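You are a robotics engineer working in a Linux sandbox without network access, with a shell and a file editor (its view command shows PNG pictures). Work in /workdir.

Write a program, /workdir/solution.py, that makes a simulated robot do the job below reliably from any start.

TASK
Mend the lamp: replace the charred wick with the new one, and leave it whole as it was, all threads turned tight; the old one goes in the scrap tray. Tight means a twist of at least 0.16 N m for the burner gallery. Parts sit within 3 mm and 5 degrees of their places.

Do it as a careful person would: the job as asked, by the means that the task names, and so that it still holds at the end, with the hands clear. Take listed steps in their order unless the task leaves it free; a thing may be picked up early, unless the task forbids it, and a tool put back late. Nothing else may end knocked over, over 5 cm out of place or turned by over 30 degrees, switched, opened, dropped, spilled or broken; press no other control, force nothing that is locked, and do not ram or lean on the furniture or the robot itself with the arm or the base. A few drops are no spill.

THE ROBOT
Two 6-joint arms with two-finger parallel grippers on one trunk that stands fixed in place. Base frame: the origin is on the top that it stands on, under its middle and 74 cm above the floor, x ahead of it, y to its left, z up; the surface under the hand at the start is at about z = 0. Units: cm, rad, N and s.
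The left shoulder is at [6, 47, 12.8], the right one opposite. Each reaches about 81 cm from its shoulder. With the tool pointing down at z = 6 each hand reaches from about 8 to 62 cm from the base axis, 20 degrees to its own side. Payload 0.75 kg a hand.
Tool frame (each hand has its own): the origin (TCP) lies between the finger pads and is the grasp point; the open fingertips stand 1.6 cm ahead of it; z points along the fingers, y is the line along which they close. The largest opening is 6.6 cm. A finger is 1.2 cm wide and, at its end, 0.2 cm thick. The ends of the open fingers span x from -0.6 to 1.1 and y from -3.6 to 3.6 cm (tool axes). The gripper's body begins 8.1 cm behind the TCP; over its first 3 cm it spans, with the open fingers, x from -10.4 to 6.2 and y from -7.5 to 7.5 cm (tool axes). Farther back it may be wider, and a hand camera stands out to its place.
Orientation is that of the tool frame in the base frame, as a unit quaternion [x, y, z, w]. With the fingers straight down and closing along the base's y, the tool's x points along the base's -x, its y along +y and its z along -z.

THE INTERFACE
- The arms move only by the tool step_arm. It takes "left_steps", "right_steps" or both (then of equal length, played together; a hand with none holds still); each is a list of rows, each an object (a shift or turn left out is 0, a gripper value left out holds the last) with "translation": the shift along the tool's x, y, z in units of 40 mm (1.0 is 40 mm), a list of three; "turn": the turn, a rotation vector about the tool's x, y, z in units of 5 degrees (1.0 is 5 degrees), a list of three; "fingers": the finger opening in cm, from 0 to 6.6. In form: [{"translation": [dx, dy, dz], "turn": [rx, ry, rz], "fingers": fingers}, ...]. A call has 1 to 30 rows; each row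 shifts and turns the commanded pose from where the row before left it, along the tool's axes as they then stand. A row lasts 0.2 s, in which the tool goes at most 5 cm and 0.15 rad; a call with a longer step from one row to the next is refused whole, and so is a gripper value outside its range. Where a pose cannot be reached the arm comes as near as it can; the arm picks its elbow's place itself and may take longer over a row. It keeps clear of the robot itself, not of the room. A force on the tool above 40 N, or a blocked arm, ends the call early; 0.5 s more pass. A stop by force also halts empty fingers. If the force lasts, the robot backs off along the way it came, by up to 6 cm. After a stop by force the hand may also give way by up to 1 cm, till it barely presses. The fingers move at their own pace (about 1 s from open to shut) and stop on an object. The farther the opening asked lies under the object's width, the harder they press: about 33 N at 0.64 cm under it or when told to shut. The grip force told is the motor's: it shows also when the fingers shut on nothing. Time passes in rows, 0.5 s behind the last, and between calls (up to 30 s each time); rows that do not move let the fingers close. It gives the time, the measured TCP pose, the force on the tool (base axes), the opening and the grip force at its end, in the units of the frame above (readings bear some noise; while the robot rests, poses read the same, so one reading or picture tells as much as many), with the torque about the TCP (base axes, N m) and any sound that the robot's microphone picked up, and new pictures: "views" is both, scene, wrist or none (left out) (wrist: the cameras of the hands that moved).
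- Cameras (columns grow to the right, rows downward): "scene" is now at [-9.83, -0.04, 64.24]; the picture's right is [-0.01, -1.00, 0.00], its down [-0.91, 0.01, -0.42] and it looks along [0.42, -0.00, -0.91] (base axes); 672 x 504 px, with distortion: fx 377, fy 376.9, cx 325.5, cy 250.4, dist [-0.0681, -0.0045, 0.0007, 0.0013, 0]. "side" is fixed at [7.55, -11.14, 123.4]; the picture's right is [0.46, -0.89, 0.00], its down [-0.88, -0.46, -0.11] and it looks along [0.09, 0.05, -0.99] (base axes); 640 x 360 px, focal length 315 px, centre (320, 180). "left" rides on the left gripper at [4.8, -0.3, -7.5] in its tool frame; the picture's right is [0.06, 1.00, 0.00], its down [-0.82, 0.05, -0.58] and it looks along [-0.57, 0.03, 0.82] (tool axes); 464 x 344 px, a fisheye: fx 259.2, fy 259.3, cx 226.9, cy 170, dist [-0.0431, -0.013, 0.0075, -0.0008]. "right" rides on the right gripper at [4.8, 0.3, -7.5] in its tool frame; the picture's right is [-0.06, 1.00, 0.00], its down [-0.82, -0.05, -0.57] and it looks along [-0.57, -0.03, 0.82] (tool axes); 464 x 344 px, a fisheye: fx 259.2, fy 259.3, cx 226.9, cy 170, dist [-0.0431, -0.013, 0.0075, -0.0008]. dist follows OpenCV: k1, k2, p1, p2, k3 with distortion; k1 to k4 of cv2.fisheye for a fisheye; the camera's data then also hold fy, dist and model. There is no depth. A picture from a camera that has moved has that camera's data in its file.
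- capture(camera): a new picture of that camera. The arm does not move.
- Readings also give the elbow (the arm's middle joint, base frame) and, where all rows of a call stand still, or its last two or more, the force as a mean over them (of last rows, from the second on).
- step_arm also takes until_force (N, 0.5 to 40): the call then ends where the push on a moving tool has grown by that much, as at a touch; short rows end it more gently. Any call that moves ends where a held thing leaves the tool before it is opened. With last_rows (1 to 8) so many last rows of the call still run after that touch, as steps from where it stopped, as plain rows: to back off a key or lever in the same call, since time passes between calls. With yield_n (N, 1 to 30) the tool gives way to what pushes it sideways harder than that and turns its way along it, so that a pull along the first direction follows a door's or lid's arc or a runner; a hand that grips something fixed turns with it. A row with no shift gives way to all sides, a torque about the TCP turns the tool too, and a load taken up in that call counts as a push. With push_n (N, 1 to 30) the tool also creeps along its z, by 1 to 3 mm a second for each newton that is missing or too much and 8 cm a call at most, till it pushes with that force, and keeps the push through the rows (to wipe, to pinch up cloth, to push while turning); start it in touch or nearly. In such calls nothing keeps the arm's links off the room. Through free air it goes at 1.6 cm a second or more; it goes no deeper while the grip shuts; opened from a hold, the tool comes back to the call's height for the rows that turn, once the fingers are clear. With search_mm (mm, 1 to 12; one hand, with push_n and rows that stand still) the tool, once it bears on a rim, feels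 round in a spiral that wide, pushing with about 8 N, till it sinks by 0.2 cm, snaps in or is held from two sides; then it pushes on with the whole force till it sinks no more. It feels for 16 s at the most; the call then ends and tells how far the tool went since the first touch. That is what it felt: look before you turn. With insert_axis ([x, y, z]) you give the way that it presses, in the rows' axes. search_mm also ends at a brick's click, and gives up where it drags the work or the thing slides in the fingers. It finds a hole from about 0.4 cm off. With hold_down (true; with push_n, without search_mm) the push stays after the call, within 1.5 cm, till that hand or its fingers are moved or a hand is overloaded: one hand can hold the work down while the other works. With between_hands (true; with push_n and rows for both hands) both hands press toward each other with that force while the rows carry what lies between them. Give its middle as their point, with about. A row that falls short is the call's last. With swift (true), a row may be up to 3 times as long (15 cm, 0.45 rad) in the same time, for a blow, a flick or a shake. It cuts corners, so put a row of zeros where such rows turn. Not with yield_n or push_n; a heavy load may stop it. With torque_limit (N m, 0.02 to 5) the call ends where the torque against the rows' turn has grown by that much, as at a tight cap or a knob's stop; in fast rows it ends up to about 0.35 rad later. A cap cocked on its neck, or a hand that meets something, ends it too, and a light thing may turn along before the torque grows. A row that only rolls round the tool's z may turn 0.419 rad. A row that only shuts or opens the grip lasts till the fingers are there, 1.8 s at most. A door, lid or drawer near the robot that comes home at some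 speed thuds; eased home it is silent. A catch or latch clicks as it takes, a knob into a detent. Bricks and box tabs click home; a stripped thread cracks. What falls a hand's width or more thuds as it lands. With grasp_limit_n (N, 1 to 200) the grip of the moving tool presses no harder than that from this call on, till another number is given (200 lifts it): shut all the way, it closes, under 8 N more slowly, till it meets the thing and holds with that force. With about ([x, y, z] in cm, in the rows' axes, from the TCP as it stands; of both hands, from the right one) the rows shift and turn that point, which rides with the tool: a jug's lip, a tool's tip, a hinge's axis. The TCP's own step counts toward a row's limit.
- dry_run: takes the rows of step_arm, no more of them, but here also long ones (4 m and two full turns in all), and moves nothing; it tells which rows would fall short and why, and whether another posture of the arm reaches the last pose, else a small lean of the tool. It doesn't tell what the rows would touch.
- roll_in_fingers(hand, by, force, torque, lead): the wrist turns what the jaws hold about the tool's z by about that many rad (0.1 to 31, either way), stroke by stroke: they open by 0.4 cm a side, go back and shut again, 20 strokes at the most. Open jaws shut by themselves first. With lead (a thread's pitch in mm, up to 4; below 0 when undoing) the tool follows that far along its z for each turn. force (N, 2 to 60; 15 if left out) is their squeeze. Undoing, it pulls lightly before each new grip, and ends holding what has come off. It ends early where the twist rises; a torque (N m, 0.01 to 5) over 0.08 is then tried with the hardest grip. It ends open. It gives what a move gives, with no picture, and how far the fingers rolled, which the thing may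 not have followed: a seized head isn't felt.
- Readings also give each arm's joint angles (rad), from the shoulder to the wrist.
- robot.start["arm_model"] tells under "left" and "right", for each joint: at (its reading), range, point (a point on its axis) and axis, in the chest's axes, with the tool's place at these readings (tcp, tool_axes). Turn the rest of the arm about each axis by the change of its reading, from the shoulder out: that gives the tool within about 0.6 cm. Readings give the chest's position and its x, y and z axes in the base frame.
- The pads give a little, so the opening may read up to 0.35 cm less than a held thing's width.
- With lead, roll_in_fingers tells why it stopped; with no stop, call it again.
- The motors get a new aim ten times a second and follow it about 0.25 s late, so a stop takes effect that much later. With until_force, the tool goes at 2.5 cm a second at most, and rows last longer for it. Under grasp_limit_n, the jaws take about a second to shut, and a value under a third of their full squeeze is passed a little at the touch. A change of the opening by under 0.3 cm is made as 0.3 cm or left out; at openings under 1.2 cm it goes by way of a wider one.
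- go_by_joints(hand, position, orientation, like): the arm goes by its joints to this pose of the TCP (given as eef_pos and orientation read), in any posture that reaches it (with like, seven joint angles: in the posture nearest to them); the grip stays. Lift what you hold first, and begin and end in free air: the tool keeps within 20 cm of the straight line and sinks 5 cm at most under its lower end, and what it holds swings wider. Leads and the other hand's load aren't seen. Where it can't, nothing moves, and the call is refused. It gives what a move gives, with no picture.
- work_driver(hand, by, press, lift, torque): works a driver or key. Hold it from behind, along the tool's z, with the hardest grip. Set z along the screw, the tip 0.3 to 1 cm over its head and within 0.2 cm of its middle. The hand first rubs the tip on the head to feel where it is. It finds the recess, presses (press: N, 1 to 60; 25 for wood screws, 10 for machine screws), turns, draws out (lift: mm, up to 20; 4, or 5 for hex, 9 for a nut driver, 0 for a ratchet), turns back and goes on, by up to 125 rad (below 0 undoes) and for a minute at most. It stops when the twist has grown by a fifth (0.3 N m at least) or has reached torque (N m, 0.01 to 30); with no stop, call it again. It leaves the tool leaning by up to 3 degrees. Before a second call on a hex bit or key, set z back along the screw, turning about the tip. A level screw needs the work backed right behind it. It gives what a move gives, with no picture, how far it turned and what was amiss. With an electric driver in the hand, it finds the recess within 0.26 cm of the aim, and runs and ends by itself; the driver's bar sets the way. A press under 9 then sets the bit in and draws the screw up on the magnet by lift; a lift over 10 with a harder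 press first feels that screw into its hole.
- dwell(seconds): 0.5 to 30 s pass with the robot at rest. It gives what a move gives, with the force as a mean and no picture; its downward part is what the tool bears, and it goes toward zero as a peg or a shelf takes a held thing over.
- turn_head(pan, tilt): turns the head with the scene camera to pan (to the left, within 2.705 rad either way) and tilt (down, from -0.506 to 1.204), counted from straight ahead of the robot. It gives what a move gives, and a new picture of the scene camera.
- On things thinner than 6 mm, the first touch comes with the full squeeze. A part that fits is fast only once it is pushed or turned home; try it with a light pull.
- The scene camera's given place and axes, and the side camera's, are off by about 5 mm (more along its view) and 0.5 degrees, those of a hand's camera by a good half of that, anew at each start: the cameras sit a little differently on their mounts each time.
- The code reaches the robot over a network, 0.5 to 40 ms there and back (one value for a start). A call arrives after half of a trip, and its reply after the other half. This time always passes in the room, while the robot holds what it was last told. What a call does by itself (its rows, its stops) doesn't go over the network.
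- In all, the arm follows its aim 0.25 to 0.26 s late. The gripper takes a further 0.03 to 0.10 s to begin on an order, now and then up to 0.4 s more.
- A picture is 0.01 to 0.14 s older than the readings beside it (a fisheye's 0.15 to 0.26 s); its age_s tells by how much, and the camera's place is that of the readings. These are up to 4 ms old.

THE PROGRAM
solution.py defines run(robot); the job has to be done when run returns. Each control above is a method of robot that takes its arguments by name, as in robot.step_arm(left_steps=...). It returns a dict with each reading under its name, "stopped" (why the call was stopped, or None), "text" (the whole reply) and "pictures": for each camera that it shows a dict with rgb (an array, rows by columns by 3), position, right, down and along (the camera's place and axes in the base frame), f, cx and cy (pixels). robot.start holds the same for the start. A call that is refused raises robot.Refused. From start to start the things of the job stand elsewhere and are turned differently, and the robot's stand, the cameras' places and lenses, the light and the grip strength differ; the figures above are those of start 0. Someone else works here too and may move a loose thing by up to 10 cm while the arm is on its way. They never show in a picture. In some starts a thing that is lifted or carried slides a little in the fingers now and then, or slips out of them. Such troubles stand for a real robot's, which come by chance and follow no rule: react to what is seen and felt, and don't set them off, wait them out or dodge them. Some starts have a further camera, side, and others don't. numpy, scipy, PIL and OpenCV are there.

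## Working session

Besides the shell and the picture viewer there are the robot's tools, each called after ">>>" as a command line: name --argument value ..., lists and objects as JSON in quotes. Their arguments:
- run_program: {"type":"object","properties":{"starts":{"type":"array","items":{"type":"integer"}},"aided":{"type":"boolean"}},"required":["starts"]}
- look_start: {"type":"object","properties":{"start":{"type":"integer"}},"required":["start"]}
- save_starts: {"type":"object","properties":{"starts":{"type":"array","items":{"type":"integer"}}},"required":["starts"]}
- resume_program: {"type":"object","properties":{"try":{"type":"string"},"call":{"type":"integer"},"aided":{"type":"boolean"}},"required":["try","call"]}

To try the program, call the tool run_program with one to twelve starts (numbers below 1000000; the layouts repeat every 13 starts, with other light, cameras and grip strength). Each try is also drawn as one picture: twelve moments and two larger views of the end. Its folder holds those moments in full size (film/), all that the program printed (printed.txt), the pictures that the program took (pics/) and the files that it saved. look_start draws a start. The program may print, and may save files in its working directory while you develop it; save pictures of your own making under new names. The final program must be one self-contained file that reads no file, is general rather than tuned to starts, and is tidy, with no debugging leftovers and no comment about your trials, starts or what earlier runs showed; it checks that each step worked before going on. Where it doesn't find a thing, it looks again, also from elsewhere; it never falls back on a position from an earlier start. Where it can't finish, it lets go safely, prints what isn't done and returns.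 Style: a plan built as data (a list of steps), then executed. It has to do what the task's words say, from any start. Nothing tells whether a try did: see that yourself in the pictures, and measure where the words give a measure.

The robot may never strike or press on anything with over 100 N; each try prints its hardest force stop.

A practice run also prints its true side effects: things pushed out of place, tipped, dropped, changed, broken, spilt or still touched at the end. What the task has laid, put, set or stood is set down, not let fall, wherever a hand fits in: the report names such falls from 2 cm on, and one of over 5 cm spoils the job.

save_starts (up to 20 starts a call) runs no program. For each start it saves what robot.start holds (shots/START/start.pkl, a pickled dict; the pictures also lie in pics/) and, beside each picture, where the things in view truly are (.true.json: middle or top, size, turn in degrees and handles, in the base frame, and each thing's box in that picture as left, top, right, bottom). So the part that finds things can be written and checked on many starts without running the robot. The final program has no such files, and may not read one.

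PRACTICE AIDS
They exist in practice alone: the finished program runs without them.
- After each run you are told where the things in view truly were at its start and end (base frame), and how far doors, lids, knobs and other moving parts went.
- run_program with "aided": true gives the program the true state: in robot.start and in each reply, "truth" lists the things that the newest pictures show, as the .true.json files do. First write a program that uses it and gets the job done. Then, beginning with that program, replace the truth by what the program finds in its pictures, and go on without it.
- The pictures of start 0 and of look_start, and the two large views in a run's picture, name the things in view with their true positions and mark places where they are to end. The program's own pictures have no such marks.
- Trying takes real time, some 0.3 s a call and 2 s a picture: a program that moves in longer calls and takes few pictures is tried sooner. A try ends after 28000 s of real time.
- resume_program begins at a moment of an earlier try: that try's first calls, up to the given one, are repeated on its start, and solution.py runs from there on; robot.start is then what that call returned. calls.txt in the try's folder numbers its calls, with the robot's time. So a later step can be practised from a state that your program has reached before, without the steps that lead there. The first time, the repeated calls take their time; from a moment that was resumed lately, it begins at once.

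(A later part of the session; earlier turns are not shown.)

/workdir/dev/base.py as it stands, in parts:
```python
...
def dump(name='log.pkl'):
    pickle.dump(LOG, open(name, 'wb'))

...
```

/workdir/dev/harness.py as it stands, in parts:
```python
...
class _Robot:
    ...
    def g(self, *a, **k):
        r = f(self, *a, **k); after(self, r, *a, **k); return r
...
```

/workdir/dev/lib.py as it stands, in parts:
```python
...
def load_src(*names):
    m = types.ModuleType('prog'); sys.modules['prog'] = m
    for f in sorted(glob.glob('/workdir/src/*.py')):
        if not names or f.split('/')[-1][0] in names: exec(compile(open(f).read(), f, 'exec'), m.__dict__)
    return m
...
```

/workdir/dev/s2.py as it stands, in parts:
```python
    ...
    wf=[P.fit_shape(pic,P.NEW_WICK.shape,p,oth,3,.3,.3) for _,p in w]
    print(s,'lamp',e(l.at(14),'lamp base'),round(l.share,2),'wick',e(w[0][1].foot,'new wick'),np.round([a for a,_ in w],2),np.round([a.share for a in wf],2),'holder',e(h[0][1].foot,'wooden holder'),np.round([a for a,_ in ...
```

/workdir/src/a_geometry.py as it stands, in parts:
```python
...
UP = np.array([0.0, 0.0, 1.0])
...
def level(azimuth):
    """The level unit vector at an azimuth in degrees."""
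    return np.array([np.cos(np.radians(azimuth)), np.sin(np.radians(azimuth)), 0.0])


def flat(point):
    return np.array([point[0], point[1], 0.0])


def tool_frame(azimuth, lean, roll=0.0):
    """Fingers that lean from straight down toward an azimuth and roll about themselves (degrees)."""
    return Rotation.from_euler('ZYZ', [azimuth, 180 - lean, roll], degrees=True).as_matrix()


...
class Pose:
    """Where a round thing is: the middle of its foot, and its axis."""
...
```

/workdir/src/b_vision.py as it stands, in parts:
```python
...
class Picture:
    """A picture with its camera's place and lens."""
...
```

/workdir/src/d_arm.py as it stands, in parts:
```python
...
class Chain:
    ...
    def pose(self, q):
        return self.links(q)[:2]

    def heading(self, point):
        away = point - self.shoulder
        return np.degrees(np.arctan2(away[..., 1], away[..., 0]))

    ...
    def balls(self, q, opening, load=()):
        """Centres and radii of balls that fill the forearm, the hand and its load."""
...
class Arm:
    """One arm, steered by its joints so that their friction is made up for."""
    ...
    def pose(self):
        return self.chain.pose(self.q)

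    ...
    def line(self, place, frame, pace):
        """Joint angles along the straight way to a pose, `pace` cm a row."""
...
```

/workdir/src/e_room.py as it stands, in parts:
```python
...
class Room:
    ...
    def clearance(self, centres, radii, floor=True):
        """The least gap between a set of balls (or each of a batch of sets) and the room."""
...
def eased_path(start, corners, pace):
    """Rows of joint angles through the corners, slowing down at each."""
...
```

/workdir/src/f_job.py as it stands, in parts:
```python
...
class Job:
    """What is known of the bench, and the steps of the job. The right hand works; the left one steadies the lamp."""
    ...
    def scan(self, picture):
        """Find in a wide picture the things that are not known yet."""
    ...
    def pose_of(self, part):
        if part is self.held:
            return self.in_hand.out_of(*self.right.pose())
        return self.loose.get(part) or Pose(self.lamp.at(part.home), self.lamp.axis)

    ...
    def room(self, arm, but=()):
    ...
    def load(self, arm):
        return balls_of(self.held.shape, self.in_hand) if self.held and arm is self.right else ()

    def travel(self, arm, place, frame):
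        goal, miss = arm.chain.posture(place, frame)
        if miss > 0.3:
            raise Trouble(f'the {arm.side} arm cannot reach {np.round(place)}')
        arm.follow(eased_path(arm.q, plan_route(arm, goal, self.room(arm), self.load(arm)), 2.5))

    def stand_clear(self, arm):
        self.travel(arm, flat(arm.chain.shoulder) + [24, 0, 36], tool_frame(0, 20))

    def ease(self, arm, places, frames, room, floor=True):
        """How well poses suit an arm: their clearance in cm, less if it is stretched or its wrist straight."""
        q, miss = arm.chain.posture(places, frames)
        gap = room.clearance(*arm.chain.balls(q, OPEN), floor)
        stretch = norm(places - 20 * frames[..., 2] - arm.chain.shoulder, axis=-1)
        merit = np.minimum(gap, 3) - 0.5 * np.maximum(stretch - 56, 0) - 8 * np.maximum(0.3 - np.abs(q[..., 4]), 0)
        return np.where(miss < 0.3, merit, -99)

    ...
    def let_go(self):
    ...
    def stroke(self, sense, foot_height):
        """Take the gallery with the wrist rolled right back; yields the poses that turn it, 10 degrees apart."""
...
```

```bash
cd /workdir; ls runs/032_start0; cat runs/032_start0/printed.txt | cut -c1-200 | head -60; cat dev/lib.py
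```

```text
calls.txt
film
film.png
log.pkl
pics
printed.txt
solution.py
state_0.pkl
state_1.pkl
state_2.pkl
state_3.pkl
== 0 at call 0 t=None cpu=0: find the things
     sight32 #-1 lamp: at [17.12 -1.    7.23] moved [-2.88  9.    0.23] tilt [-0.32  0.16] n=249 share=0.94 | err [-0.68  0.2   0.23] true tilt 0
     pattern leaflet 0.84 [ 28.7 -37.7   0. ] -102
     pattern tray 0.69 [ 10.4 -23.6   0. ] 272
     sight42 #-1 new wick: at [  0.66 -15.     1.81] moved [-19.34  -5.     0.01] tilt [0.   0.01] n=33 share=0.85 | err [-0.54  0.1   0.01] true tilt 0
     sight25 #-1 holder: at [13.92 20.01  0.81] moved [-3.15  5.99  0.01] tilt [-0.01 -0.  ] n=38 share=0.90
     left jaws (6.6,) -> 6.6 F [-2.57  0.29 -1.71]
     [3] left travel [30.01 46.98 36.  ] z [ 0.34  0.   -0.94] q [ -0. -30.  95.   0.  96.  -0.] err [-0.16  0.03  0.01]
     right jaws (6.6,) -> 6.6 F [-0.67  0.59 -0.09]
     [7] right travel [ 30.01 -47.02  36.  ] z [ 0.34  0.   -0.94] q [ -1. -30.  95.   1.  96.  -1.] err [-0.09 -0.25 -0.19]
== 1 at call 8 t=None cpu=8: gauge the right arm
     [10] right travel [ 13.57 -15.57  30.  ] z [ 0.03  0.14 -0.99] q [ 78. -11.  88.  -1.  94.   1.] err [-0.07  0.07 -0.04]
     mount [ 4.63  0.51 -7.95]
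     sight7 #0 lamp: at [19.01  1.07  7.87] moved [1.94 2.05 0.87] tilt [-3.94 -2.33] n=266 share=0.91 | err [1.21 2.27 0.87] true tilt 0
     calib [-1.03 -0.19 -0.2   3.25  3.42  1.01 -0.04  0.04  0.01] [17.02 -0.98 18.  ]
     [12] right travel [ 13.57 -15.57  18.  ] z [ 0.09  0.36 -0.93] q [ 78. -19. 122.  -4.  52.  -0.] err [0.01 0.03 0.09]
     sight4 #1 lamp: at [16.98 -0.99  7.03] moved [-0.1  -0.    0.03] tilt [0.61 0.58] n=282 share=0.77 | err [-0.82  0.21  0.03] true tilt 0
     calib [-1.22 -0.26  0.08  3.17  2.95  0.11 -0.07  0.    0.  ] [17.04 -0.84 18.  ]
     [14] right travel [ 14.51 -11.68  27.  ] z [ 0.1   0.41 -0.91] q [ 78. -15. 102.  -3.  65.  -0.] err [ 0.   -0.22 -0.23]
     sight4 #2 lamp: at [16.95 -0.79  6.94] moved [-0.13  0.2  -0.06] tilt [-0.08 -0.31] n=306 share=0.91 | err [-0.85  0.41 -0.06] true tilt 0
     calib [-1.36 -0.23 -0.06  3.21  3.17 -0.18 -0.09  0.05 -0.  ] [17.02 -0.88 18.  ]
     [16] right travel [15.21 -8.76 31.  ] z [ 0.06  0.25 -0.97] q [78. -1. 77. -3. 86. 40.] err [0.01 0.1  0.02]
     sight4 #3 lamp: at [16.83 -0.78  7.06] moved [-0.25  0.21  0.06] tilt [-0.04 -0.43] n=287 share=0.88 | err [-0.97  0.42  0.06] true tilt 0
     calib [-1.52 -0.07 -0.26  3.34  3.42 -0.48 -0.02 -0.08 -0.  ] [17.01 -0.89 18.  ]
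     [18] right travel [15.68 -6.82 31.  ] z [ 0.06  0.25 -0.97] q [ 78.   3.  73.  -4.  87. -39.] err [0.19 0.04 0.01]
     sight4 #4 lamp: at [16.96 -0.74  7.06] moved [-0.12  0.25  0.06] tilt [-0.05 -0.63] n=280 share=0.83 | err [-0.84  0.46  0.06] true tilt 0
     calib [-1.51  0.06 -0.43  3.19  3.56 -0.63 -0.22 -0.07 -0.01] [17.01 -0.88 18.  ]
     [21] right travel [ 30.01 -47.02  36.  ] z [ 0.34  0.   -0.94] q [  0. -30.  95.  -2.  92.  -1.] err [-0.14 -0.05 -0.15]
== 2 at call 21 t=68.0 cpu=12: gauge the left arm
     [23] left travel [13.65 13.74 30.  ] z [ 0.03 -0.14 -0.99] q [78. -6. 85. -1. 95.  0.] err [-0.16 -0.14 -0.7 ]
     mount [ 4.92 -0.2  -7.5 ]
     sight7 #5 lamp: at [16.42 -1.07  7.05] moved [-0.59 -0.19  0.05] tilt [ 0.63 -0.21] n=231 share=0.76 | err [-1.38  0.13  0.05] true tilt 0
     calib [-0.15 -0.06  0.3  -0.58 -0.49  0.11 -0.01 -0.04 -0.  ] [17.06 -1.12 18.  ]
     [25] left travel [13.65 13.74 18.  ] z [ 0.08 -0.37 -0.93] q [ 77. -15. 119.  -0.  56.   0.] err [ 0.23 -0.   -0.44]
     sight4 #6 lamp: at [17.29 -1.18  6.95] moved [ 0.28 -0.3  -0.05] tilt [-0.81 -1.13] n=249 share=0.70 | err [-0.51  0.02 -0.05] true tilt 0
     calib [ 0.67 -0.1   0.63 -0.74 -1.18  2.9  -0.03 -0.05 -0.03] [17.17 -1.4  18.  ]
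     [27] left travel [14.54  9.84 27.  ] z [ 0.09 -0.41 -0.91] q [ 77. -11.  98.   0.  70.  -3.] err [-0.05 -0.01 -0.28]
     sight4 #7 lamp: at [17.43 -1.41  7.08] moved [ 0.42 -0.53  0.08] tilt [-0.35  0.7 ] n=287 share=0.79 | err [-0.37 -0.21  0.08] true tilt 0
     calib [ 1.06 -0.03  0.4  -0.92 -0.68  3.83 -0.06 -0.04 -0.04] [17.15 -1.24 18.  ]
     [29] left travel [15.22  6.92 31.  ] z [ 0.06 -0.25 -0.97] q [ 76.   2.  73.   1.  90. -44.] err [-0.13 -0.01 -0.04]
     sight4 #8 lamp: at [17.2  -1.34  7.12] moved [ 0.19 -0.47  0.12] tilt [-0.06  0.77] n=299 share=0.85 | err [-0.6  -0.14  0.12] true tilt 0
     calib [ 1.19  0.17  0.14 -1.16 -0.38  3.94  0.15 -0.1  -0.04] [17.15 -1.21 18.  ]
     [31] left travel [15.66  4.97 31.  ] z [ 0.06 -0.25 -0.97] q [76.  6. 67.  1. 92. 36.] err [ 0.07  0.01 -0.01]
     sight4 #9 lamp: at [17.21 -1.21  7.04] moved [ 0.2  -0.33  0.04] tilt [-0.27  0.42] n=281 share=0.81 | err [-0.59 -0.01  0.04] true tilt 0
     calib [ 1.17  0.25  0.02 -1.05 -0.29  3.98  0.03 -0.05 -0.04] [17.14 -1.19 18.  ]
     [34] left travel [30.01 46.98 36.  ] z [ 0.34  0.   -0.94] q [ -1. -31.  94.   2.  96.  -4.] err [-0.38 -0.16  0.54]
== 3 at call 34 t=114.0 cpu=16: take the shade off
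     [36] right travel [16.39 -3.49 27.37] z [ 0.1   0.41 -0.91] q [79.  1. 84. -4. 67.  2.] err [-0.29  0.25 -0.12]
     fit #10 lamp: at [17.08 -0.71  6.94] moved [ 0.07  0.16 -0.06] tilt [-0.31 -0.58] n=293 share=0.83 | err [-0.72  0.49 -0.06] true tilt 0
     sight0.5 #10 shade: at [17.06 -0.76 17.18] moved [ 0.03  0.06 -0.06] tilt [-0.4  -0.49] n=113 share=0.80 | err [-0.74  0.44 -0.12] true tilt 0
     right move [16.73 -1.99 24.07] err [-1.27  0.01 -0.75] mm F [0.7  4.96 4.39]
     right move [16.99 -0.95 21.81] err [-0.34  0.2   0.79] mm F [1.18 4.41 1.97]
     right jaws (0, 20) -> 5.71 F [1.33 5.96 3.14]
     [51] right feel (-9, -1.2) {'lag': 2.2} past 0.92 off [0.66 0.68 0.01] mm F [-1.8  -4.44 -6.91] w 5.71
     right move [16.96 -0.93 24.07] err [-0.72  0.72 -1.6 ] mm F [ 0.5   8.58 -0.71]
     right move [16.95 -0.95 26.23] err [ 0.27 -0.14  0.66] mm F [-1.03 -4.11 -6.86]
     right move [16.94 -0.97 28.4 ] err [ 0.36 -0.24  0.93] mm F [ -2.25 -11.03  -8.37]
     right move [16.93 -0.99 30.57] err [ 1.35 -1.3   0.31] mm F [ -2.42 -11.59  -9.1 ]
     right move [16.92 -1.02 32.73] err [ 0.93 -1.04  0.79] mm F [ -2.04 -12.4  -10.05]
     right move [16.91 -1.04 34.9 ] err [ 0.9   0.79 -0.5 ] mm F [ -3.16 -11.95 -11.51]
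"""offline helpers: load src modules into one namespace, convert old logs"""
import sys, glob, pickle, json, types, numpy as np, cv2
np.set_printoptions(precision=2, suppress=True, linewidth=200)
def load_src(*names):
    m = types.ModuleType('prog'); sys.modules['prog'] = m
    for f in sorted(glob.glob('/workdir/src/*.py')):
        if not names or f.split('/')[-1][0] in names: exec(compile(open(f).read(), f, 'exec'), m.__dict__)
    return m
def montage(ims, cols, out='/workdir/view/a.png'):
    h=max(i.shape[0] for i in ims); w=max(i.shape[1] for i in ims); rows=(len(ims)+cols-1)//cols
    M=np.zeros((rows*h,cols*w,3),np.uint8)
    for k,i in enumerate(ims): M[k//cols*h:k//cols*h+i.shape[0],k%cols*w:k%cols*w+i.shape[1]]=i
    cv2.imwrite(out,M)
def label(im,t):
    im=np.ascontiguousarray(im); cv2.putText(im,t,(5,16),0,.5,(0,255,255),1,cv2.LINE_AA); return im
def draw(P, pic, items, S=1.0, crop=None, text=''):
    """items: (shape,pose[,others]); crop: half size in px round the first item"""
    im = cv2.resize(pic.rgb[..., ::-1], None, fx=S, fy=S, interpolation=cv2.INTER_CUBIC); c=None
    for it in items:
        e = P.outline(pic, *it); e = e.only(pic.shows(e.pixels))
        if not len(e.points): continue
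        if c is None: c=(e.pixels.min(0)+e.pixels.max(0))/2
        tg, g = P.seek_edges(pic.blurred(.6), e, 2); good=(g>0)&(np.linalg.norm(tg-e.pixels,axis=1)<1)
        for p, k in zip(e.pixels, good):
            cv2.circle(im, tuple(np.round(((p+.5)*S-.5)*16).astype(int)), 14, (255, 0, 255) if k else (0, 0, 255), -1, cv2.LINE_AA, 4)
    if crop and c is not None:
        x0,y0=np.clip(c-crop,0,pic.size-2*crop); im=im[int(y0*S):int((y0+2*crop)*S),int(x0*S):int((x0+2*crop)*S)]
    return label(im[::-1, ::-1].copy() if pic.fisheye else im, text)
def old(P, run):
    sys.path.insert(0,'/workdir/dev'); import sol
    out=[]
    for tag,c in pickle.load(open(glob.glob(f'/workdir/runs/{run:03d}_*')[0]+'/log.pkl','rb')):
        p=P.Picture(dict(rgb=c.rgb,position=c.p,right=c.R[:,0],down=c.R[:,1],along=c.R[:,2],f=c.f[0],fy=c.f[1],cx=c.c[0],cy=c.c[1],model=c.model,dist=c.k))
        if getattr(c,'mask',None) is not None: p.hidden=c.mask
        p.truth={t['name']:t for t in (getattr(c,'truth',None) or [])}; p.tag=tag; p.mount=getattr(c,'mount',None); p.width=getattr(c,'width',None); p.id=f'{run}/{len(out)}'
        out.append(p)
    return out
def bundle(P, profs, views, sig, reaches=(6,4,3,2,2)):
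    """views: [pic,pose,others]"""
    key=sorted({(p[0],p[1]) for pr in profs for p in pr}); V0=np.array(key,float); V=V0.copy()
    S=np.array([sig(*k) if k[0]>0 else (1e-4,1e-4) for k in key],float)
    cur=lambda d: [[(round(float(V[key.index(p[:2])][0]),d),round(float(V[key.index(p[:2])][1]),d))+tuple(p[2:]) for p in pr] for pr in profs]
    segs=[(key.index(a[:2]),key.index(b[:2])) for pr in profs for a,b in zip(pr,pr[1:])]
    for reach in reaches:
        sh=P.Shape(*cur(4)); n=len(V)*2
        H=np.diag(1/S.ravel()**2); b=((V0-V)/S**2).ravel(); shares=[]
        for v in views:
            pic=v[0]; v[1]=pose=P.fit_shape(pic,sh,v[1],v[2],reach,**(v[3] if len(v)>3 else {})); shares.append(pose.share)
            if pose.count<8: continue
            e=P.outline(pic,sh,pose,v[2]); e=e.only(pic.shows(e.pixels)); tg,g=P.seek_edges(pic.blurred(.6),e,reach)
            X=e.points; G=np.stack([((pic.pixels(X+1e-3*a)-e.pixels)*e.normals).sum(1)*1e3 for a in np.eye(3)],1)
            F=P.frame_along(pose.axis); Y=X-pose.foot; Jp=np.c_[G,np.cross(Y,G)@F[:,:2]]; Gl=G@F; L=Y@F
            r=np.linalg.norm(L[:,:2],axis=1); gr=(Gl[:,:2]*L[:,:2]).sum(1)/r; rz=np.c_[r,L[:,2]]
            A=V[[s[0] for s in segs]]; B=V[[s[1] for s in segs]]
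            u=np.clip(((rz[:,None]-A)*(B-A)).sum(-1)/np.maximum(((B-A)**2).sum(-1),1e-9),0,1); d=np.linalg.norm(A+u[...,None]*(B-A)-rz[:,None],axis=-1); k=d.argmin(1)
            Js=np.zeros((len(X),n))
            for i,kk in enumerate(k):
                for j,a in zip(segs[kk],(1-u[i,kk],u[i,kk])): Js[i,2*j]+=a*gr[i]; Js[i,2*j+1]+=a*Gl[i,2]
            res=((tg-e.pixels)*e.normals).sum(1); w=np.minimum(g/8,1)/(1+(res/max(.7,reach/2))**2)
            pr=np.r_[.1,.1,.1,[1/np.radians(v[3].get('tilt',5) if len(v)>3 else 5)**2]*2]
            Ap=(Jp.T*w)@Jp+np.diag(pr); Bp=(Jp.T*w)@Js; K=np.linalg.solve(Ap,Bp)
            H+=(Js.T*w)@Js-Bp.T@K; b+=(Js.T*w)@res-K.T@((Jp.T*w)@res)
        V=V+np.linalg.solve(H,b).reshape(-1,2)
        print(reach,'share',np.round(np.mean(shares),3),end='; ')
    sd=np.sqrt(np.diag(np.linalg.inv(H))).reshape(-1,2); print()
    for pr in profs: print('  '.join(f"({V[key.index(p[:2])][0]:.2f}±{sd[key.index(p[:2])][0]:.2f},{V[key.index(p[:2])][1]:.2f}±{sd[key.index(p[:2])][1]:.2f})" for p in pr))
    print(cur(2)); return cur(3)
```

View /workdir/runs/032_start0/film.png

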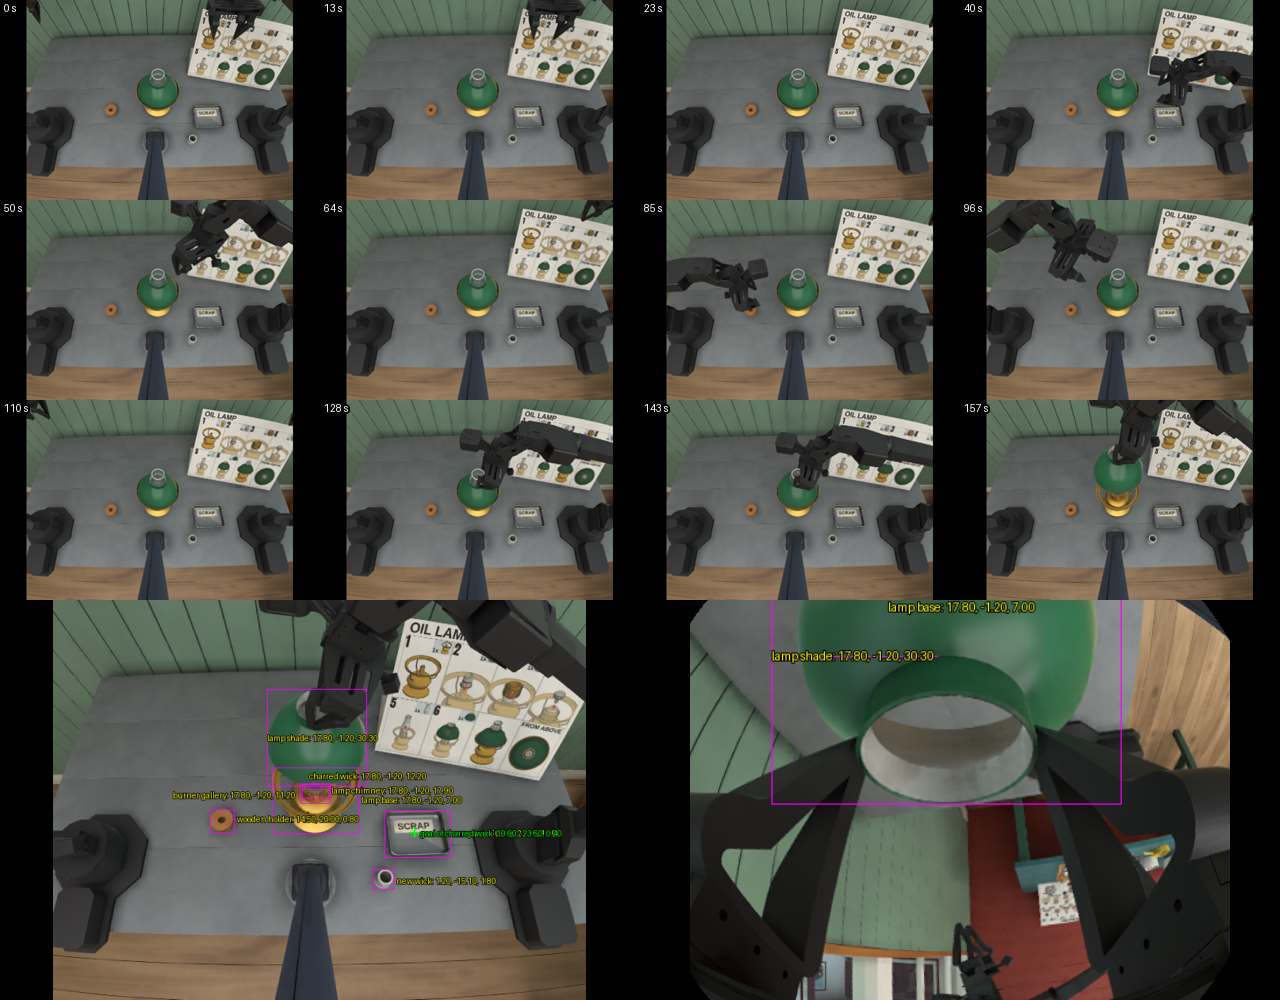

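```bash
cd /workdir; ls shots | tr '\n' ' '; cat dev/s1.py | head -30; cat shots/0/pics/*scene.true.json | head -60
```

```text
0 1 10 11 12 13 14 15 16 17 18 19 2 20 21 22 23 24 25 26 27 28 29 3 30 31 32 4 5 6 7 8 9 from lib import *
P=load_src('a','b'); UP=P.UP
def shot(s):
    st=pickle.load(open(f'/workdir/shots/{s}/start.pkl','rb')); 
    tr={t['name']:t for f in glob.glob(f'/workdir/shots/{s}/pics/*.true.json') for t in json.load(open(f))['things']}
    return st,P.Picture(st['pictures']['scene']),tr
if __name__=='__main__':
    ims=[]
    for s in (0,1,2,7,11,20,23,30):
        st,pic,tr=shot(s)
        X,Y=np.meshgrid(np.arange(62,-12,-.2),np.arange(25,-65,-.2),indexing='ij')
        uv=pic.pixels(np.stack([X,Y,0*X+1],-1))
        im=cv2.remap(pic.rgb[...,::-1],uv[...,0].astype('f4'),uv[...,1].astype('f4'),cv2.INTER_CUBIC)
        t=tr['leaflet']; a=P.level(t['yaw']); b=np.cross(UP,a); c=np.array(t['centre'])
        box=np.array([c+i*21*a+j*9.65*b for i,j in ((1,1),(1,-1),(-1,-1),(-1,1))])
        cv2.polylines(im,[np.c_[(25-box[:,1])*5,(62-box[:,0])*5].astype('i4')],True,(0,0,255),1)
        ims.append(label(im,str(s))); print(s,pic.place,tr['scrap tray']['yaw'],t['yaw'])
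    montage(ims,4)
{"time_s": 0.0, "things": [{"name": "lamp base", "centre": [17.8, -1.2, 7.0], "size": [16.5, 16.5, 14.0], "yaw": -109.0, "tilt": 0, "foot_top_z": [0.0, 14.0], "box": [276, 184, 385, 294]}, {"name": "new wick", "centre": [1.2, -15.1, 1.8], "size": [3.9, 3.7, 3.6], "yaw": -102.0, "tilt": 0, "foot_top_z": [0.0, 3.6], "box": [403, 339, 429, 364]}, {"name": "lamp chimney", "centre": [17.8, -1.2, 17.9], "size": [5.9, 5.9, 13.5], "yaw": -109.0, "tilt": 0, "foot_top_z": [11.2, 24.7], "box": [314, 173, 348, 218]}, {"name": "lamp shade", "centre": [17.8, -1.2, 17.3], "size": [15.2, 15.2, 8.2], "yaw": -109.0, "tilt": 0, "foot_top_z": [13.2, 21.4], "box": [281, 180, 380, 275]}, {"name": "flame spreader", "centre": [17.8, -1.2, 13.9], "size": [3.6, 3.6, 3.3], "yaw": -109.0, "tilt": 0, "foot_top_z": [12.2, 15.5], "box": [323, 212, 341, 218]}, {"name": "scrap", "top": [10.9, -23.5, 0.4], "size": [12.4, 9.4], "yaw": -89.0}, {"name": "leaflet", "centre": [38.3, -39.1, 13.3], "size": [42.0, 19.3, 26.5], "yaw": -102.0, "tilt": 0, "foot_top_z": [0.0, 26.5], "box": [403, 21, 693, 229]}, {"name": "scrap tray", "centre": [10.9, -23.5, 1.1], "size": [13.0, 10.0, 2.2], "yaw": -89.0, "tilt": 0, "foot_top_z": [0.0, 2.2], "box": [418, 265, 501, 324]}]}
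```

```bash
cd /workdir; cat > dev/mock.py <<'EOF'
"""kinematic dry run of the plan on saved starts"""
from lib import *
import os, time, traceback
P=load_src(); UP=P.UP; norm=np.linalg.norm
def shot(s):
    st=pickle.load(open(f'/workdir/shots/{s}/start.pkl','rb'))
    return st,{t['name']:t for f in glob.glob(f'/workdir/shots/{s}/pics/*.true.json') for t in json.load(open(f))['things']}
class Robot:
    class Refused(Exception): pass
    def __init__(self,st): self.start=st
def scanned(s,job,st,tr,fresh=False):
    f=f'/workdir/shots/{s}/scan.pkl'
    if fresh or not os.path.exists(f):
        job.scan(P.Picture(st['pictures']['scene']))
        w=job.loose.get(P.NEW_WICK)
        pickle.dump((job.lamp and job.lamp.foot,job.bench,job.leaflet,job.tray,job.holder,w and w.foot),open(f,'wb'))
    lamp,job.bench,job.leaflet,job.tray,job.holder,w=pickle.load(open(f,'rb'))
    job.lamp=None if lamp is None else P.Pose(lamp,UP)
    if w is not None: job.loose[P.NEW_WICK]=P.Pose(w,UP)
S=dict(rows=0,log=[])
def follow(self,path,learn=True):
    S['rows']+=len(path)+4.5; self.q=self.order=path[-1].copy()
def jaws(self,o,squeeze=200):
    self.opening=o if o else (S['part'].width if self.side=='right' else 0); S['rows']+=12
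def feel(self,goal,frame,way,touch,beyond,lag=.35,step=.25):
    past=0 if way[2]<0 else beyond+lag
    self.follow(self.line(goal+past*way,frame,step)); return past
P.Arm.follow=follow; P.Arm.jaws=jaws; P.Arm.look=lambda s:None; P.Arm.feel=feel
P.Job.see_lamp=lambda s,a,p:s.lamp
P.Job.see_part=lambda s,part,*a,**k:s.pose_of(part)
P.Job.snap_home=lambda s:None; P.Job.check_seated=lambda *a:None
_grip=P.Job.grip
def grip(s,part,*a): S['part']=part; _grip(s,part,*a)
P.Job.grip=grip
_route=P.plan_route
def route(arm,goal,room,load):
    t=time.time(); S['last']=(arm,goal,room,load); r=_route(arm,goal,room,load)
    path=np.array(P.eased_path(arm.q,r,1.0)); g=room.clearance(*arm.chain.balls(path,arm.opening,load))
    S['log'].append(f"{arm.side[0]}{len(r)}:{g.min():.1f}/{time.time()-t:.1f}s"); return r
P.plan_route=route
_spot=P.Job.free_spot
def spot(s):
    r=_spot(s); S['log'].append(f'spot({r[0]:.0f},{r[1]:.0f})'); return r
P.Job.free_spot=spot
_way=P.Job.way_to
def way(s,part,pose):
    f=_way(s,part,pose); S['log'].append(f"way(l{np.degrees(np.arccos(-f[2,2])):.0f},s{(np.degrees(np.arctan2(-f[0,1],f[1,1]))-s.right.chain.heading(pose.foot)):.0f})"); return f
P.Job.way_to=way
def play(s,verbose=True,fresh=False,change=None):
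    st,tr=shot(s); job=P.Job(Robot(st)); scanned(s,job,st,tr,fresh); S['job']=job; S['rows']=0
    e=lambda a,n:None if a is None else (a[:2]-np.array(tr[n]['centre'][:2])).round(1) if n in tr else a[:2]
    w=job.loose.get(P.NEW_WICK)
    print('START',s,'lamp',job.lamp and job.lamp.foot[:2],e(job.lamp and job.lamp.foot,'lamp base'),'wick',e(w and w.foot,'new wick'),'tray',e(job.tray and job.tray[0],'scrap tray'),'holder',e(job.holder,'wooden holder'),'leaflet',job.leaflet)
    if w is None: job.loose[P.NEW_WICK]=P.Pose(P.flat(tr['new wick']['centre']),UP)
    if job.tray is None: job.tray=[P.flat(tr['scrap tray']['centre']),tr['scrap tray']['yaw']]
    if change: change(job)
    for title,action,*args in P.PLAN:
        S['log']=[]
        try:
            if action is P.Job.survey:
                for a in (job.left,job.right): job.stand_clear(a)
            elif action is P.Job.calibrate:
                a=getattr(job,args[0]); n=0
                for back,height,lean,roll in P.CALIBRATION_VIEWS:
                    h=a.chain.heading(job.lamp.foot); fr=P.tool_frame(h,lean,roll)
                    pl=job.lamp.foot+height*UP-np.outer(back+np.arange(0,12,2),P.level(h)); fine=job.ease(a,pl,np.array([fr]*len(pl)),job.room(a))>2
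                    if fine.any(): job.travel(a,pl[fine.argmax()],fr); n+=1
                S['log'].append(f'views={n}'); job.stand_clear(a)
            elif action is P.Job.tighten:
                job.stroke(1,9.5); job.let_go()
            else: action(job,*args)
        except P.Trouble as t:
            print('  FAIL',title,t,' '.join(S['log'])); return False
        if verbose: print('  ',title[:28].ljust(28),' '.join(S['log']))
    print('   ok',int(S['rows']*.2),'s'); return True
if __name__=='__main__':
    for s in sys.argv[2:]: play(int(s),'v' in sys.argv[1],'f' in sys.argv[1])
EOF
cd dev; export OMP_NUM_THREADS=1 OPENBLAS_NUM_THREADS=1; (python mock.py v 0 1 2 3 4 5 6 > /tmp/m1.txt 2>&1 &  python mock.py v 7 8 9 10 11 12 > /tmp/m2.txt 2>&1; wait); cat /tmp/m1.txt /tmp/m2.txt | cut -c1-230
```

```text
START 0 lamp [17.08 -0.99] [-0.7  0.2] wick [-0.5  0.1] tray [-0.5 -0.1] holder [13.92 20.01] leaflet [array([ 28.7, -37.7,   0. ]), -102]
   find the things              l1:20.4/0.1s r1:9.4/0.1s
   gauge the right arm          r1:10.4/0.1s r1:6.9/0.1s r1:6.1/0.1s r1:6.0/0.1s r1:5.3/0.1s views=5 r1:5.3/0.1s
   gauge the left arm           l1:11.7/0.1s l1:6.9/0.1s l1:6.1/0.1s l1:6.0/0.1s l1:5.3/0.1s views=5 l1:5.3/0.1s
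  FAIL take the shade off the right arm finds no clear way to [40. -3. 12.] way(l25,s0) r1:1.2/0.1s spot(40,-3)
START 1 lamp [16.51 -6.59] [-0.6  0.3] wick [-0.4  0.2] tray [-0.   0.1] holder [-4.96 21.57] leaflet [array([ 35.7, -36.3,   0. ]), -78]
   find the things              l1:20.4/0.1s r1:8.5/0.1s
   gauge the right arm          r1:11.6/0.1s r1:6.9/0.1s r1:6.2/0.1s r1:6.0/0.1s r1:5.3/0.1s views=5 r1:5.3/0.1s
   gauge the left arm           l1:11.7/0.1s l1:6.9/0.1s l1:6.1/0.1s l1:6.0/0.1s l1:5.3/0.1s views=5 l1:5.3/0.1s
   take the shade off           way(l25,s0) r3:1.2/0.1s spot(41,3) r3:2.5/1.0s
   take the chimney off         way(l20,s0) r3:2.8/0.1s spot(9,10) r3:1.8/0.7s
   hold the lamp's foot         l3:3.1/0.2s
   pull the flame spreader out  way(l15,s0) r1:2.8/0.1s spot(31,-39) r3:1.3/0.1s
   unscrew the burner gallery   r3:1.9/0.1s r1:2.1/0.1s r1:2.2/0.1s r1:2.4/0.1s
   put the burner gallery aside spot(32,-6) r3:1.2/0.1s
   put the charred wick in the  way(l10,s0) r3:1.0/0.1s r3:1.3/0.2s
   fit the new wick             way(l10,s-0) r1:3.4/0.1s r3:1.6/0.2s
   put the burner gallery on    way(l0,s0) r3:1.0/0.1s r3:1.1/0.1s
   screw the burner gallery tig r1:2.2/0.1s
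   press the flame spreader in  way(l15,s-0) r3:2.2/0.1s r3:1.6/0.1s
   let go of the lamp's foot    l3:3.1/0.2s
   put the chimney on           way(l20,s0) r1:2.8/0.1s r3:2.1/0.5s
   put the shade on             way(l25,s0) r3:2.8/0.1s r3:2.5/0.4s
   check the lamp and stand cle r3:1.2/0.1s
   ok 694 s
START 2 lamp [17.99 -8.44] [-0.   0.4] wick [0.  0.6] tray [-0.   0.4] holder [13.55  5.77] leaflet [array([ 40.6, -39.1,   0. ]), -93]
   find the things              l1:20.4/0.1s r1:18.2/0.1s
   gauge the right arm          r1:11.5/0.1s r1:6.9/0.1s r1:6.2/0.1s r1:6.0/0.1s r1:5.3/0.1s views=5 r1:5.3/0.1s
   gauge the left arm           l1:11.7/0.1s l1:6.9/0.1s l1:6.1/0.1s l1:6.0/0.1s l1:6.1/0.1s views=5 l1:6.1/0.1s
  FAIL take the shade off the right arm finds no clear way to [41. -5. 12.] way(l25,s0) r3:1.2/0.1s spot(41,-5)
START 3 lamp [19.72 -1.  ] [ 0.6 -0.3] wick [ 0.7 -0.2] tray [0.7 0.2] holder None leaflet [array([ 30.8, -39.8,   0. ]), -87]
   find the things              l1:20.4/0.1s r1:9.5/0.1s
   gauge the right arm          r1:11.7/0.1s r1:6.9/0.1s r1:6.1/0.1s r1:6.0/0.1s r1:5.3/0.1s views=5 r1:5.3/0.1s
   gauge the left arm           l1:11.7/0.1s l1:6.9/0.1s l1:6.1/0.1s l1:6.0/0.1s l1:5.3/0.1s views=5 l1:5.3/0.1s
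   take the shade off           way(l25,s0) r1:1.2/0.1s spot(42,-0) r3:3.5/0.4s
   take the chimney off         way(l20,s0) r3:2.8/0.2s spot(24,-38) r3:1.8/0.1s
   hold the lamp's foot         l3:3.0/0.3s
   pull the flame spreader out  way(l15,s0) r1:2.8/0.1s spot(-3,-29) r3:1.3/0.1s
   unscrew the burner gallery   r1:1.9/0.1s r1:2.1/0.1s r1:2.2/0.1s r1:2.4/0.1s
   put the burner gallery aside spot(-1,-24) r3:1.3/0.1s
   put the charred wick in the  way(l10,s0) r3:2.8/0.1s r3:1.3/0.2s
   fit the new wick             way(l30,s20) r1:3.7/0.1s r3:1.6/0.1s
   put the burner gallery on    way(l0,s-20) r3:2.8/0.1s r3:1.5/0.1s
   screw the burner gallery tig r1:2.2/0.1s
   press the flame spreader in  way(l15,s0) r1:2.2/0.1s r3:1.6/0.1s
   let go of the lamp's foot    l3:3.0/0.3s
   put the chimney on           way(l20,s0) r1:2.8/0.1s r3:2.0/0.1s
   put the shade on             way(l25,s0) r3:2.8/0.2s r3:2.5/0.4s
   check the lamp and stand cle r1:1.2/0.1s
   ok 723 s
START 4 lamp [17.58  0.47] [-0.1 -0.4] wick [ 0.  -0.4] tray [ 0.4 -0.3] holder [ 0.2 -0.3] leaflet [array([ 33.6, -37. ,   0. ]), -90]
   find the things              l1:8.3/0.1s r1:11.7/0.1s
   gauge the right arm          r1:11.7/0.1s r1:6.9/0.1s r1:6.1/0.1s r1:6.0/0.1s r1:5.3/0.1s views=5 r1:5.3/0.1s
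   gauge the left arm           l1:11.7/0.1s l1:6.9/0.1s l1:6.1/0.1s l1:6.0/0.1s l1:5.3/0.1s views=5 l1:5.3/0.1s
   take the shade off           way(l32,s0) r3:1.4/0.1s spot(47,2) r3:3.4/0.4s
   take the chimney off         way(l20,s0) r3:2.7/0.1s spot(27,-41) r3:1.7/0.1s
   hold the lamp's foot         l3:2.9/0.8s
   pull the flame spreader out  way(l15,s0) r1:2.8/0.1s spot(-4,-30) r3:1.3/0.1s
   unscrew the burner gallery   r1:1.9/0.1s r1:2.1/0.1s r1:2.2/0.1s r1:2.4/0.1s
   put the burner gallery aside spot(36,-5) r3:2.9/0.1s
   put the charred wick in the  way(l10,s0) r3:2.9/0.1s r3:1.3/0.2s
   fit the new wick             way(l10,s0) r1:4.0/0.1s r3:1.6/0.1s
   put the burner gallery on    way(l0,s-20) r3:2.8/0.1s r3:1.8/0.1s
   screw the burner gallery tig r1:2.2/0.1s
   press the flame spreader in  way(l15,s0) r1:2.2/0.1s r3:1.6/0.1s
   let go of the lamp's foot    l3:3.0/0.8s
   put the chimney on           way(l20,s0) r1:2.8/0.1s r3:2.0/0.2s
   put the shade on             way(l32,s0) r3:2.7/0.1s r3:2.5/0.4s
   check the lamp and stand cle r3:1.4/0.1s
   ok 743 s
START 5 lamp [16.11  3.  ] [ 0.1 -0.3] wick [ 0.1 -0.3] tray [ 0.3 -0.5] holder [ 0.3 -0.2] leaflet [array([ 30.1, -34.9,   0. ]), -102]
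   find the things              l1:9.1/0.1s r1:10.1/0.1s
   gauge the right arm          r1:10.8/0.1s r1:6.9/0.1s r1:6.1/0.1s r1:6.0/0.1s r1:5.3/0.1s views=5 r1:5.3/0.1s
   gauge the left arm           l1:11.7/0.1s l1:6.9/0.1s l1:6.1/0.1s l1:6.0/0.1s l1:5.3/0.1s views=5 l1:5.3/0.1s
   take the shade off           way(l32,s0) r3:1.4/0.1s spot(43,1) r3:3.2/0.4s
   take the chimney off         way(l28,s0) r3:2.6/0.1s spot(23,-36) r3:1.7/0.1s
   hold the lamp's foot         l3:3.1/0.5s
   pull the flame spreader out  way(l15,s0) r1:2.6/0.1s spot(28,-12) r3:1.3/0.1s
   unscrew the burner gallery   r3:1.9/0.1s r1:2.1/0.1s r1:2.2/0.1s r1:2.4/0.1s
   put the burner gallery aside spot(32,-6) r3:2.2/0.1s
   put the charred wick in the  way(l10,s0) r3:2.7/0.1s r3:1.3/0.2s
   fit the new wick             way(l10,s40) r1:4.3/0.1s r3:1.6/0.1s
   put the burner gallery on    way(l0,s0) r3:2.7/0.1s r3:1.8/0.1s
   screw the burner gallery tig r1:2.2/0.1s
   press the flame spreader in  way(l15,s0) r3:2.2/0.1s r3:1.6/0.1s
   let go of the lamp's foot    l3:3.0/0.3s
   put the chimney on           way(l28,s0) r1:2.6/0.1s r3:2.0/0.1s
   put the shade on             way(l32,s0) r3:2.7/0.1s r3:2.5/0.4s
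   check the lamp and stand cle r3:1.4/0.1s
   ok 723 s
START 6 lamp [15.7  -2.99] [-0.5 -0.1] wick [-0.4 -0.1] tray [ 0.1 -0.2] holder [-0.1  0.3] leaflet [array([ 31.5, -41.9,   0. ]), -72]
   find the things              l1:20.4/0.1s r1:4.4/0.1s
   gauge the right arm          r1:11.7/0.1s r1:6.9/0.1s r1:6.1/0.1s r1:6.0/0.1s r1:5.3/0.1s views=5 r1:5.3/0.1s
   gauge the left arm           l1:11.7/0.1s l1:6.9/0.1s l1:6.1/0.1s l1:6.0/0.1s l1:5.3/0.1s views=5 l1:5.3/0.1s
   take the shade off           way(l25,s0) r3:1.2/0.1s spot(39,4) r3:3.2/0.5s
   take the chimney off         way(l20,s0) r3:2.8/0.1s spot(22,-36) r3:1.7/0.1s
   hold the lamp's foot         l3:3.0/0.3s
   pull the flame spreader out  way(l15,s0) r1:2.8/0.1s spot(-4,-30) r3:1.3/0.1s
   unscrew the burner gallery   r3:1.9/0.1s r1:2.1/0.1s r1:2.2/0.1s r1:2.4/0.1s
   put the burner gallery aside spot(34,-7) r3:2.1/0.1s
   put the charred wick in the  way(l10,s0) r3:2.6/0.1s r3:1.3/0.2s
   fit the new wick             way(l10,s20) r1:3.1/0.1s r3:1.6/0.2s
   put the burner gallery on    way(l0,s-0) r3:2.6/0.1s r3:1.8/0.1s
   screw the burner gallery tig r1:2.2/0.1s
   press the flame spreader in  way(l15,s0) r3:2.2/0.1s r3:1.6/0.1s
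   let go of the lamp's foot    l3:3.0/0.3s
   put the chimney on           way(l20,s0) r1:2.8/0.1s r3:2.0/0.1s
   put the shade on             way(l25,s0) r3:2.8/0.1s r3:2.5/0.5s
   check the lamp and stand cle r3:1.2/0.1s
   ok 710 s
START 7 lamp [15.67 -9.91] [-0.5 -0.3] wick [-0.3 -0.4] tray [-0.1 -0.1] holder [ 1.24 15.21] leaflet [array([ 35.7, -27.9,   0. ]), -81]
   find the things              l1:20.4/0.1s r1:17.3/0.1s
   gauge the right arm          r1:11.4/0.1s r1:6.9/0.1s r1:6.2/0.1s r1:6.0/0.1s r1:5.3/0.1s views=5 r1:5.3/0.1s
   gauge the left arm           l1:11.7/0.1s l1:6.9/0.1s l1:6.1/0.1s l1:6.5/0.1s l1:7.2/0.1s views=5 l1:7.2/0.1s
   take the shade off           way(l25,s0) r3:1.2/0.1s spot(34,7) r3:2.1/1.1s
   take the chimney off         way(l20,s0) r3:2.6/0.1s spot(11,9) r3:1.8/0.8s
   hold the lamp's foot         l3:0.3/0.2s
   pull the flame spreader out  way(l15,s0) r3:2.8/0.1s spot(30,-25) r3:1.3/0.2s
   unscrew the burner gallery   r3:1.9/0.1s r1:2.1/0.1s r1:2.2/0.1s r1:2.4/0.1s
   put the burner gallery aside spot(30,-41) r3:3.0/0.1s
   put the charred wick in the  way(l10,s0) r3:2.8/0.1s r3:1.3/0.2s
   fit the new wick             way(l10,s0) r1:1.9/0.1s r3:1.6/0.2s
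   put the burner gallery on    way(l0,s0) r3:2.8/0.1s r3:1.8/0.2s
   screw the burner gallery tig r1:2.2/0.1s
   press the flame spreader in  way(l15,s0) r3:2.2/0.1s r3:1.6/0.3s
   let go of the lamp's foot    l3:-0.6/0.1s
   put the chimney on           way(l20,s-0) r1:2.8/0.1s r3:2.1/0.9s
   put the shade on             way(l25,s-0) r3:2.6/0.1s r3:2.1/1.1s
   check the lamp and stand cle r3:1.2/0.1s
   ok 701 s
START 8 lamp [16.96  2.59] [-0.4  0.1] wick [-0.6  0.4] tray [-0.6  0.1] holder [-0.3  0.3] leaflet [array([ 30.8, -34.9,   0. ]), -96]
   find the things              l1:8.3/0.1s r1:11.3/0.1s
   gauge the right arm          r1:11.7/0.1s r1:6.9/0.1s r1:6.1/0.1s r1:6.0/0.1s r1:5.3/0.1s views=5 r1:5.3/0.1s
   gauge the left arm           l1:11.7/0.1s l1:6.9/0.1s l1:6.1/0.1s l1:6.0/0.1s l1:5.3/0.1s views=5 l1:5.3/0.1s
   take the shade off           way(l32,s0) r3:1.4/0.1s spot(45,3) r3:3.5/0.3s
   take the chimney off         way(l28,s0) r3:2.6/0.1s spot(23,-37) r3:1.7/0.1s
   hold the lamp's foot         l3:3.0/0.3s
   pull the flame spreader out  way(l15,s0) r1:2.6/0.1s spot(-5,-30) r3:1.3/0.1s
   unscrew the burner gallery   r3:1.9/0.1s r1:2.1/0.1s r1:2.2/0.1s r1:2.4/0.1s
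   put the burner gallery aside spot(5,-27) r3:3.0/0.1s
   put the charred wick in the  way(l10,s0) r3:2.8/0.1s r3:1.3/0.2s
   fit the new wick             way(l10,s20) r1:3.4/0.1s r3:1.6/0.3s
   put the burner gallery on    way(l0,s0) r3:2.8/0.1s r3:1.8/0.2s
   screw the burner gallery tig r1:2.2/0.1s
   press the flame spreader in  way(l15,s0) r3:2.2/0.1s r3:1.6/0.1s
   let go of the lamp's foot    l3:3.0/0.2s
   put the chimney on           way(l28,s0) r1:2.6/0.1s r3:2.0/0.1s
   put the shade on             way(l32,s0) r3:2.7/0.1s r3:2.5/0.3s
   check the lamp and stand cle r3:1.4/0.1s
   ok 759 s
START 9 lamp [18.91  0.03] [0.2 0.7] wick [0.3 0.7] tray [0.3 0.5] holder [ 1.87 12.61] leaflet [array([ 31.5, -39.8,   0. ]), -81]
   find the things              l1:20.4/0.1s r1:9.9/0.1s
   gauge the right arm          r1:11.7/0.1s r1:6.9/0.1s r1:6.1/0.1s r1:6.0/0.1s r1:5.3/0.1s views=5 r1:5.3/0.1s
   gauge the left arm           l1:11.7/0.1s l1:6.9/0.1s l1:6.1/0.1s l1:6.0/0.1s l1:5.3/0.1s views=5 l1:5.3/0.1s
   take the shade off           way(l32,s0) r3:1.4/0.1s spot(40,1) r3:3.1/0.5s
   take the chimney off         way(l20,s0) r3:2.8/0.1s spot(24,-39) r3:1.7/0.1s
   hold the lamp's foot         l3:3.0/0.2s
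   pull the flame spreader out  way(l15,s0) r1:2.8/0.1s spot(-4,-26) r3:1.3/0.1s
   unscrew the burner gallery   r3:1.9/0.1s r1:2.1/0.1s r1:2.2/0.1s r1:2.4/0.1s
   put the burner gallery aside spot(25,-29) r3:1.7/0.1s
   put the charred wick in the  way(l10,s0) r3:1.7/0.1s r3:1.3/0.2s
   fit the new wick             way(l30,s-20) r1:3.6/0.1s r3:1.6/0.2s
   put the burner gallery on    way(l0,s0) r3:1.7/0.1s r3:1.6/0.1s
   screw the burner gallery tig r1:2.2/0.1s
   press the flame spreader in  way(l15,s-0) r3:2.2/0.1s r3:1.6/0.1s
   let go of the lamp's foot    l3:3.0/0.3s
   put the chimney on           way(l20,s0) r1:2.8/0.1s r3:2.0/0.1s
   put the shade on             way(l32,s0) r3:3.0/0.1s r3:2.5/0.5s
   check the lamp and stand cle r3:1.4/0.1s
   ok 730 s
START 10 lamp [14.88 -5.03] [0.5 0.5] wick [0.5 0.3] tray [0.7 0.2] holder [-8.51 12.06] leaflet [array([ 28.7, -35.6,   0. ]), -93]
   find the things              l1:20.4/0.1s r1:2.8/0.1s
   gauge the right arm          r1:11.6/0.1s r1:6.9/0.1s r1:6.1/0.1s r1:6.0/0.1s r1:5.3/0.1s views=5 r1:5.3/0.1s
   gauge the left arm           l1:11.7/0.1s l1:6.9/0.1s l1:6.1/0.1s l1:6.0/0.1s l1:5.3/0.1s views=5 l1:5.3/0.1s
   take the shade off           way(l25,s0) r3:1.2/0.1s spot(36,0) r3:2.6/1.0s
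   take the chimney off         way(l20,s0) r3:2.8/0.1s spot(-7,-30) r3:1.7/0.1s
   hold the lamp's foot         l3:2.9/0.4s
   pull the flame spreader out  way(l15,s0) r1:2.8/0.1s spot(23,-37) r3:1.3/0.1s
   unscrew the burner gallery   r3:1.9/0.1s r1:2.1/0.1s r1:2.2/0.1s r1:2.4/0.1s
   put the burner gallery aside spot(24,-21) r3:2.8/0.1s
   put the charred wick in the  way(l10,s0) r3:2.8/0.1s r3:1.3/0.2s
   fit the new wick             way(l30,s-20) r1:3.7/0.1s r3:1.6/0.2s
   put the burner gallery on    way(l0,s-20) r3:2.8/0.1s r3:1.8/0.2s
   screw the burner gallery tig r1:2.2/0.1s
   press the flame spreader in  way(l15,s0) r3:2.2/0.1s r3:1.6/0.1s
   let go of the lamp's foot    l3:3.0/0.1s
   put the chimney on           way(l20,s0) r1:2.8/0.1s r3:2.0/0.1s
   put the shade on             way(l25,s0) r3:2.8/0.2s r3:2.5/0.6s
   check the lamp and stand cle r3:1.2/0.1s
   ok 712 s
START 11 lamp [ 16.6 -13. ] [0.2 0.2] wick [ 0.3 -0. ] tray [ 0.6 -0.1] holder [ 2.99 19.02] leaflet [array([ 35. , -37.7,   0. ]), -93]
   find the things              l1:20.4/0.1s r1:9.9/0.1s
   gauge the right arm          r1:11.2/0.1s r1:6.9/0.1s r1:6.2/0.1s r1:6.0/0.1s r1:5.3/0.1s views=5 r1:5.3/0.1s
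   gauge the left arm           l1:11.7/0.1s l1:6.9/0.1s l1:6.1/0.1s l1:6.5/0.1s l1:8.6/0.1s views=5 l1:8.6/0.1s
  FAIL take the shade off the right arm finds no clear way to [40. -3. 12.] way(l25,s0) r3:1.2/0.1s spot(40,-3)
START 12 lamp [18.66  0.66] [ 0.3 -0.4] wick [ 0.5 -0.5] tray [ 0.9 -0.6] holder [-2.68 25.58] leaflet [array([ 28.7, -38.4,   0. ]), -96]
   find the things              l1:7.5/0.1s r1:9.0/0.1s
   gauge the right arm          r1:10.6/0.1s r1:6.9/0.1s r1:6.1/0.1s r1:6.0/0.1s r1:5.3/0.1s views=5 r1:5.3/0.1s
   gauge the left arm           l1:11.7/0.1s l1:6.9/0.1s l1:6.1/0.1s l1:6.0/0.1s l1:5.3/0.1s views=5 l1:5.3/0.1s
   take the shade off           way(l32,s0) r3:1.4/0.1s spot(45,-1) r3:3.1/0.4s
   take the chimney off         way(l20,s0) r3:2.7/0.1s spot(3,12) r3:1.9/0.2s
   hold the lamp's foot         l3:3.0/0.5s
   pull the flame spreader out  way(l15,s0) r1:2.8/0.1s spot(23,-36) r3:1.3/0.1s
   unscrew the burner gallery   r1:1.9/0.1s r1:2.1/0.1s r1:2.2/0.1s r1:2.4/0.1s
   put the burner gallery aside spot(36,-9) r3:2.1/0.1s
   put the charred wick in the  way(l10,s0) r3:2.7/0.1s r3:1.3/0.1s
   fit the new wick             way(l10,s-40) r1:4.0/0.1s r3:1.6/0.1s
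   put the burner gallery on    way(l0,s0) r3:2.7/0.1s r3:1.8/0.2s
   screw the burner gallery tig r1:2.2/0.1s
   press the flame spreader in  way(l15,s0) r1:2.2/0.1s r3:1.6/0.1s
   let go of the lamp's foot    l3:3.0/0.1s
   put the chimney on           way(l20,s0) r1:2.8/0.1s r3:2.1/0.2s
   put the shade on             way(l32,s0) r3:2.7/0.1s r3:2.5/0.4s
   check the lamp and stand cle r3:1.4/0.1s
   ok 707 s
```

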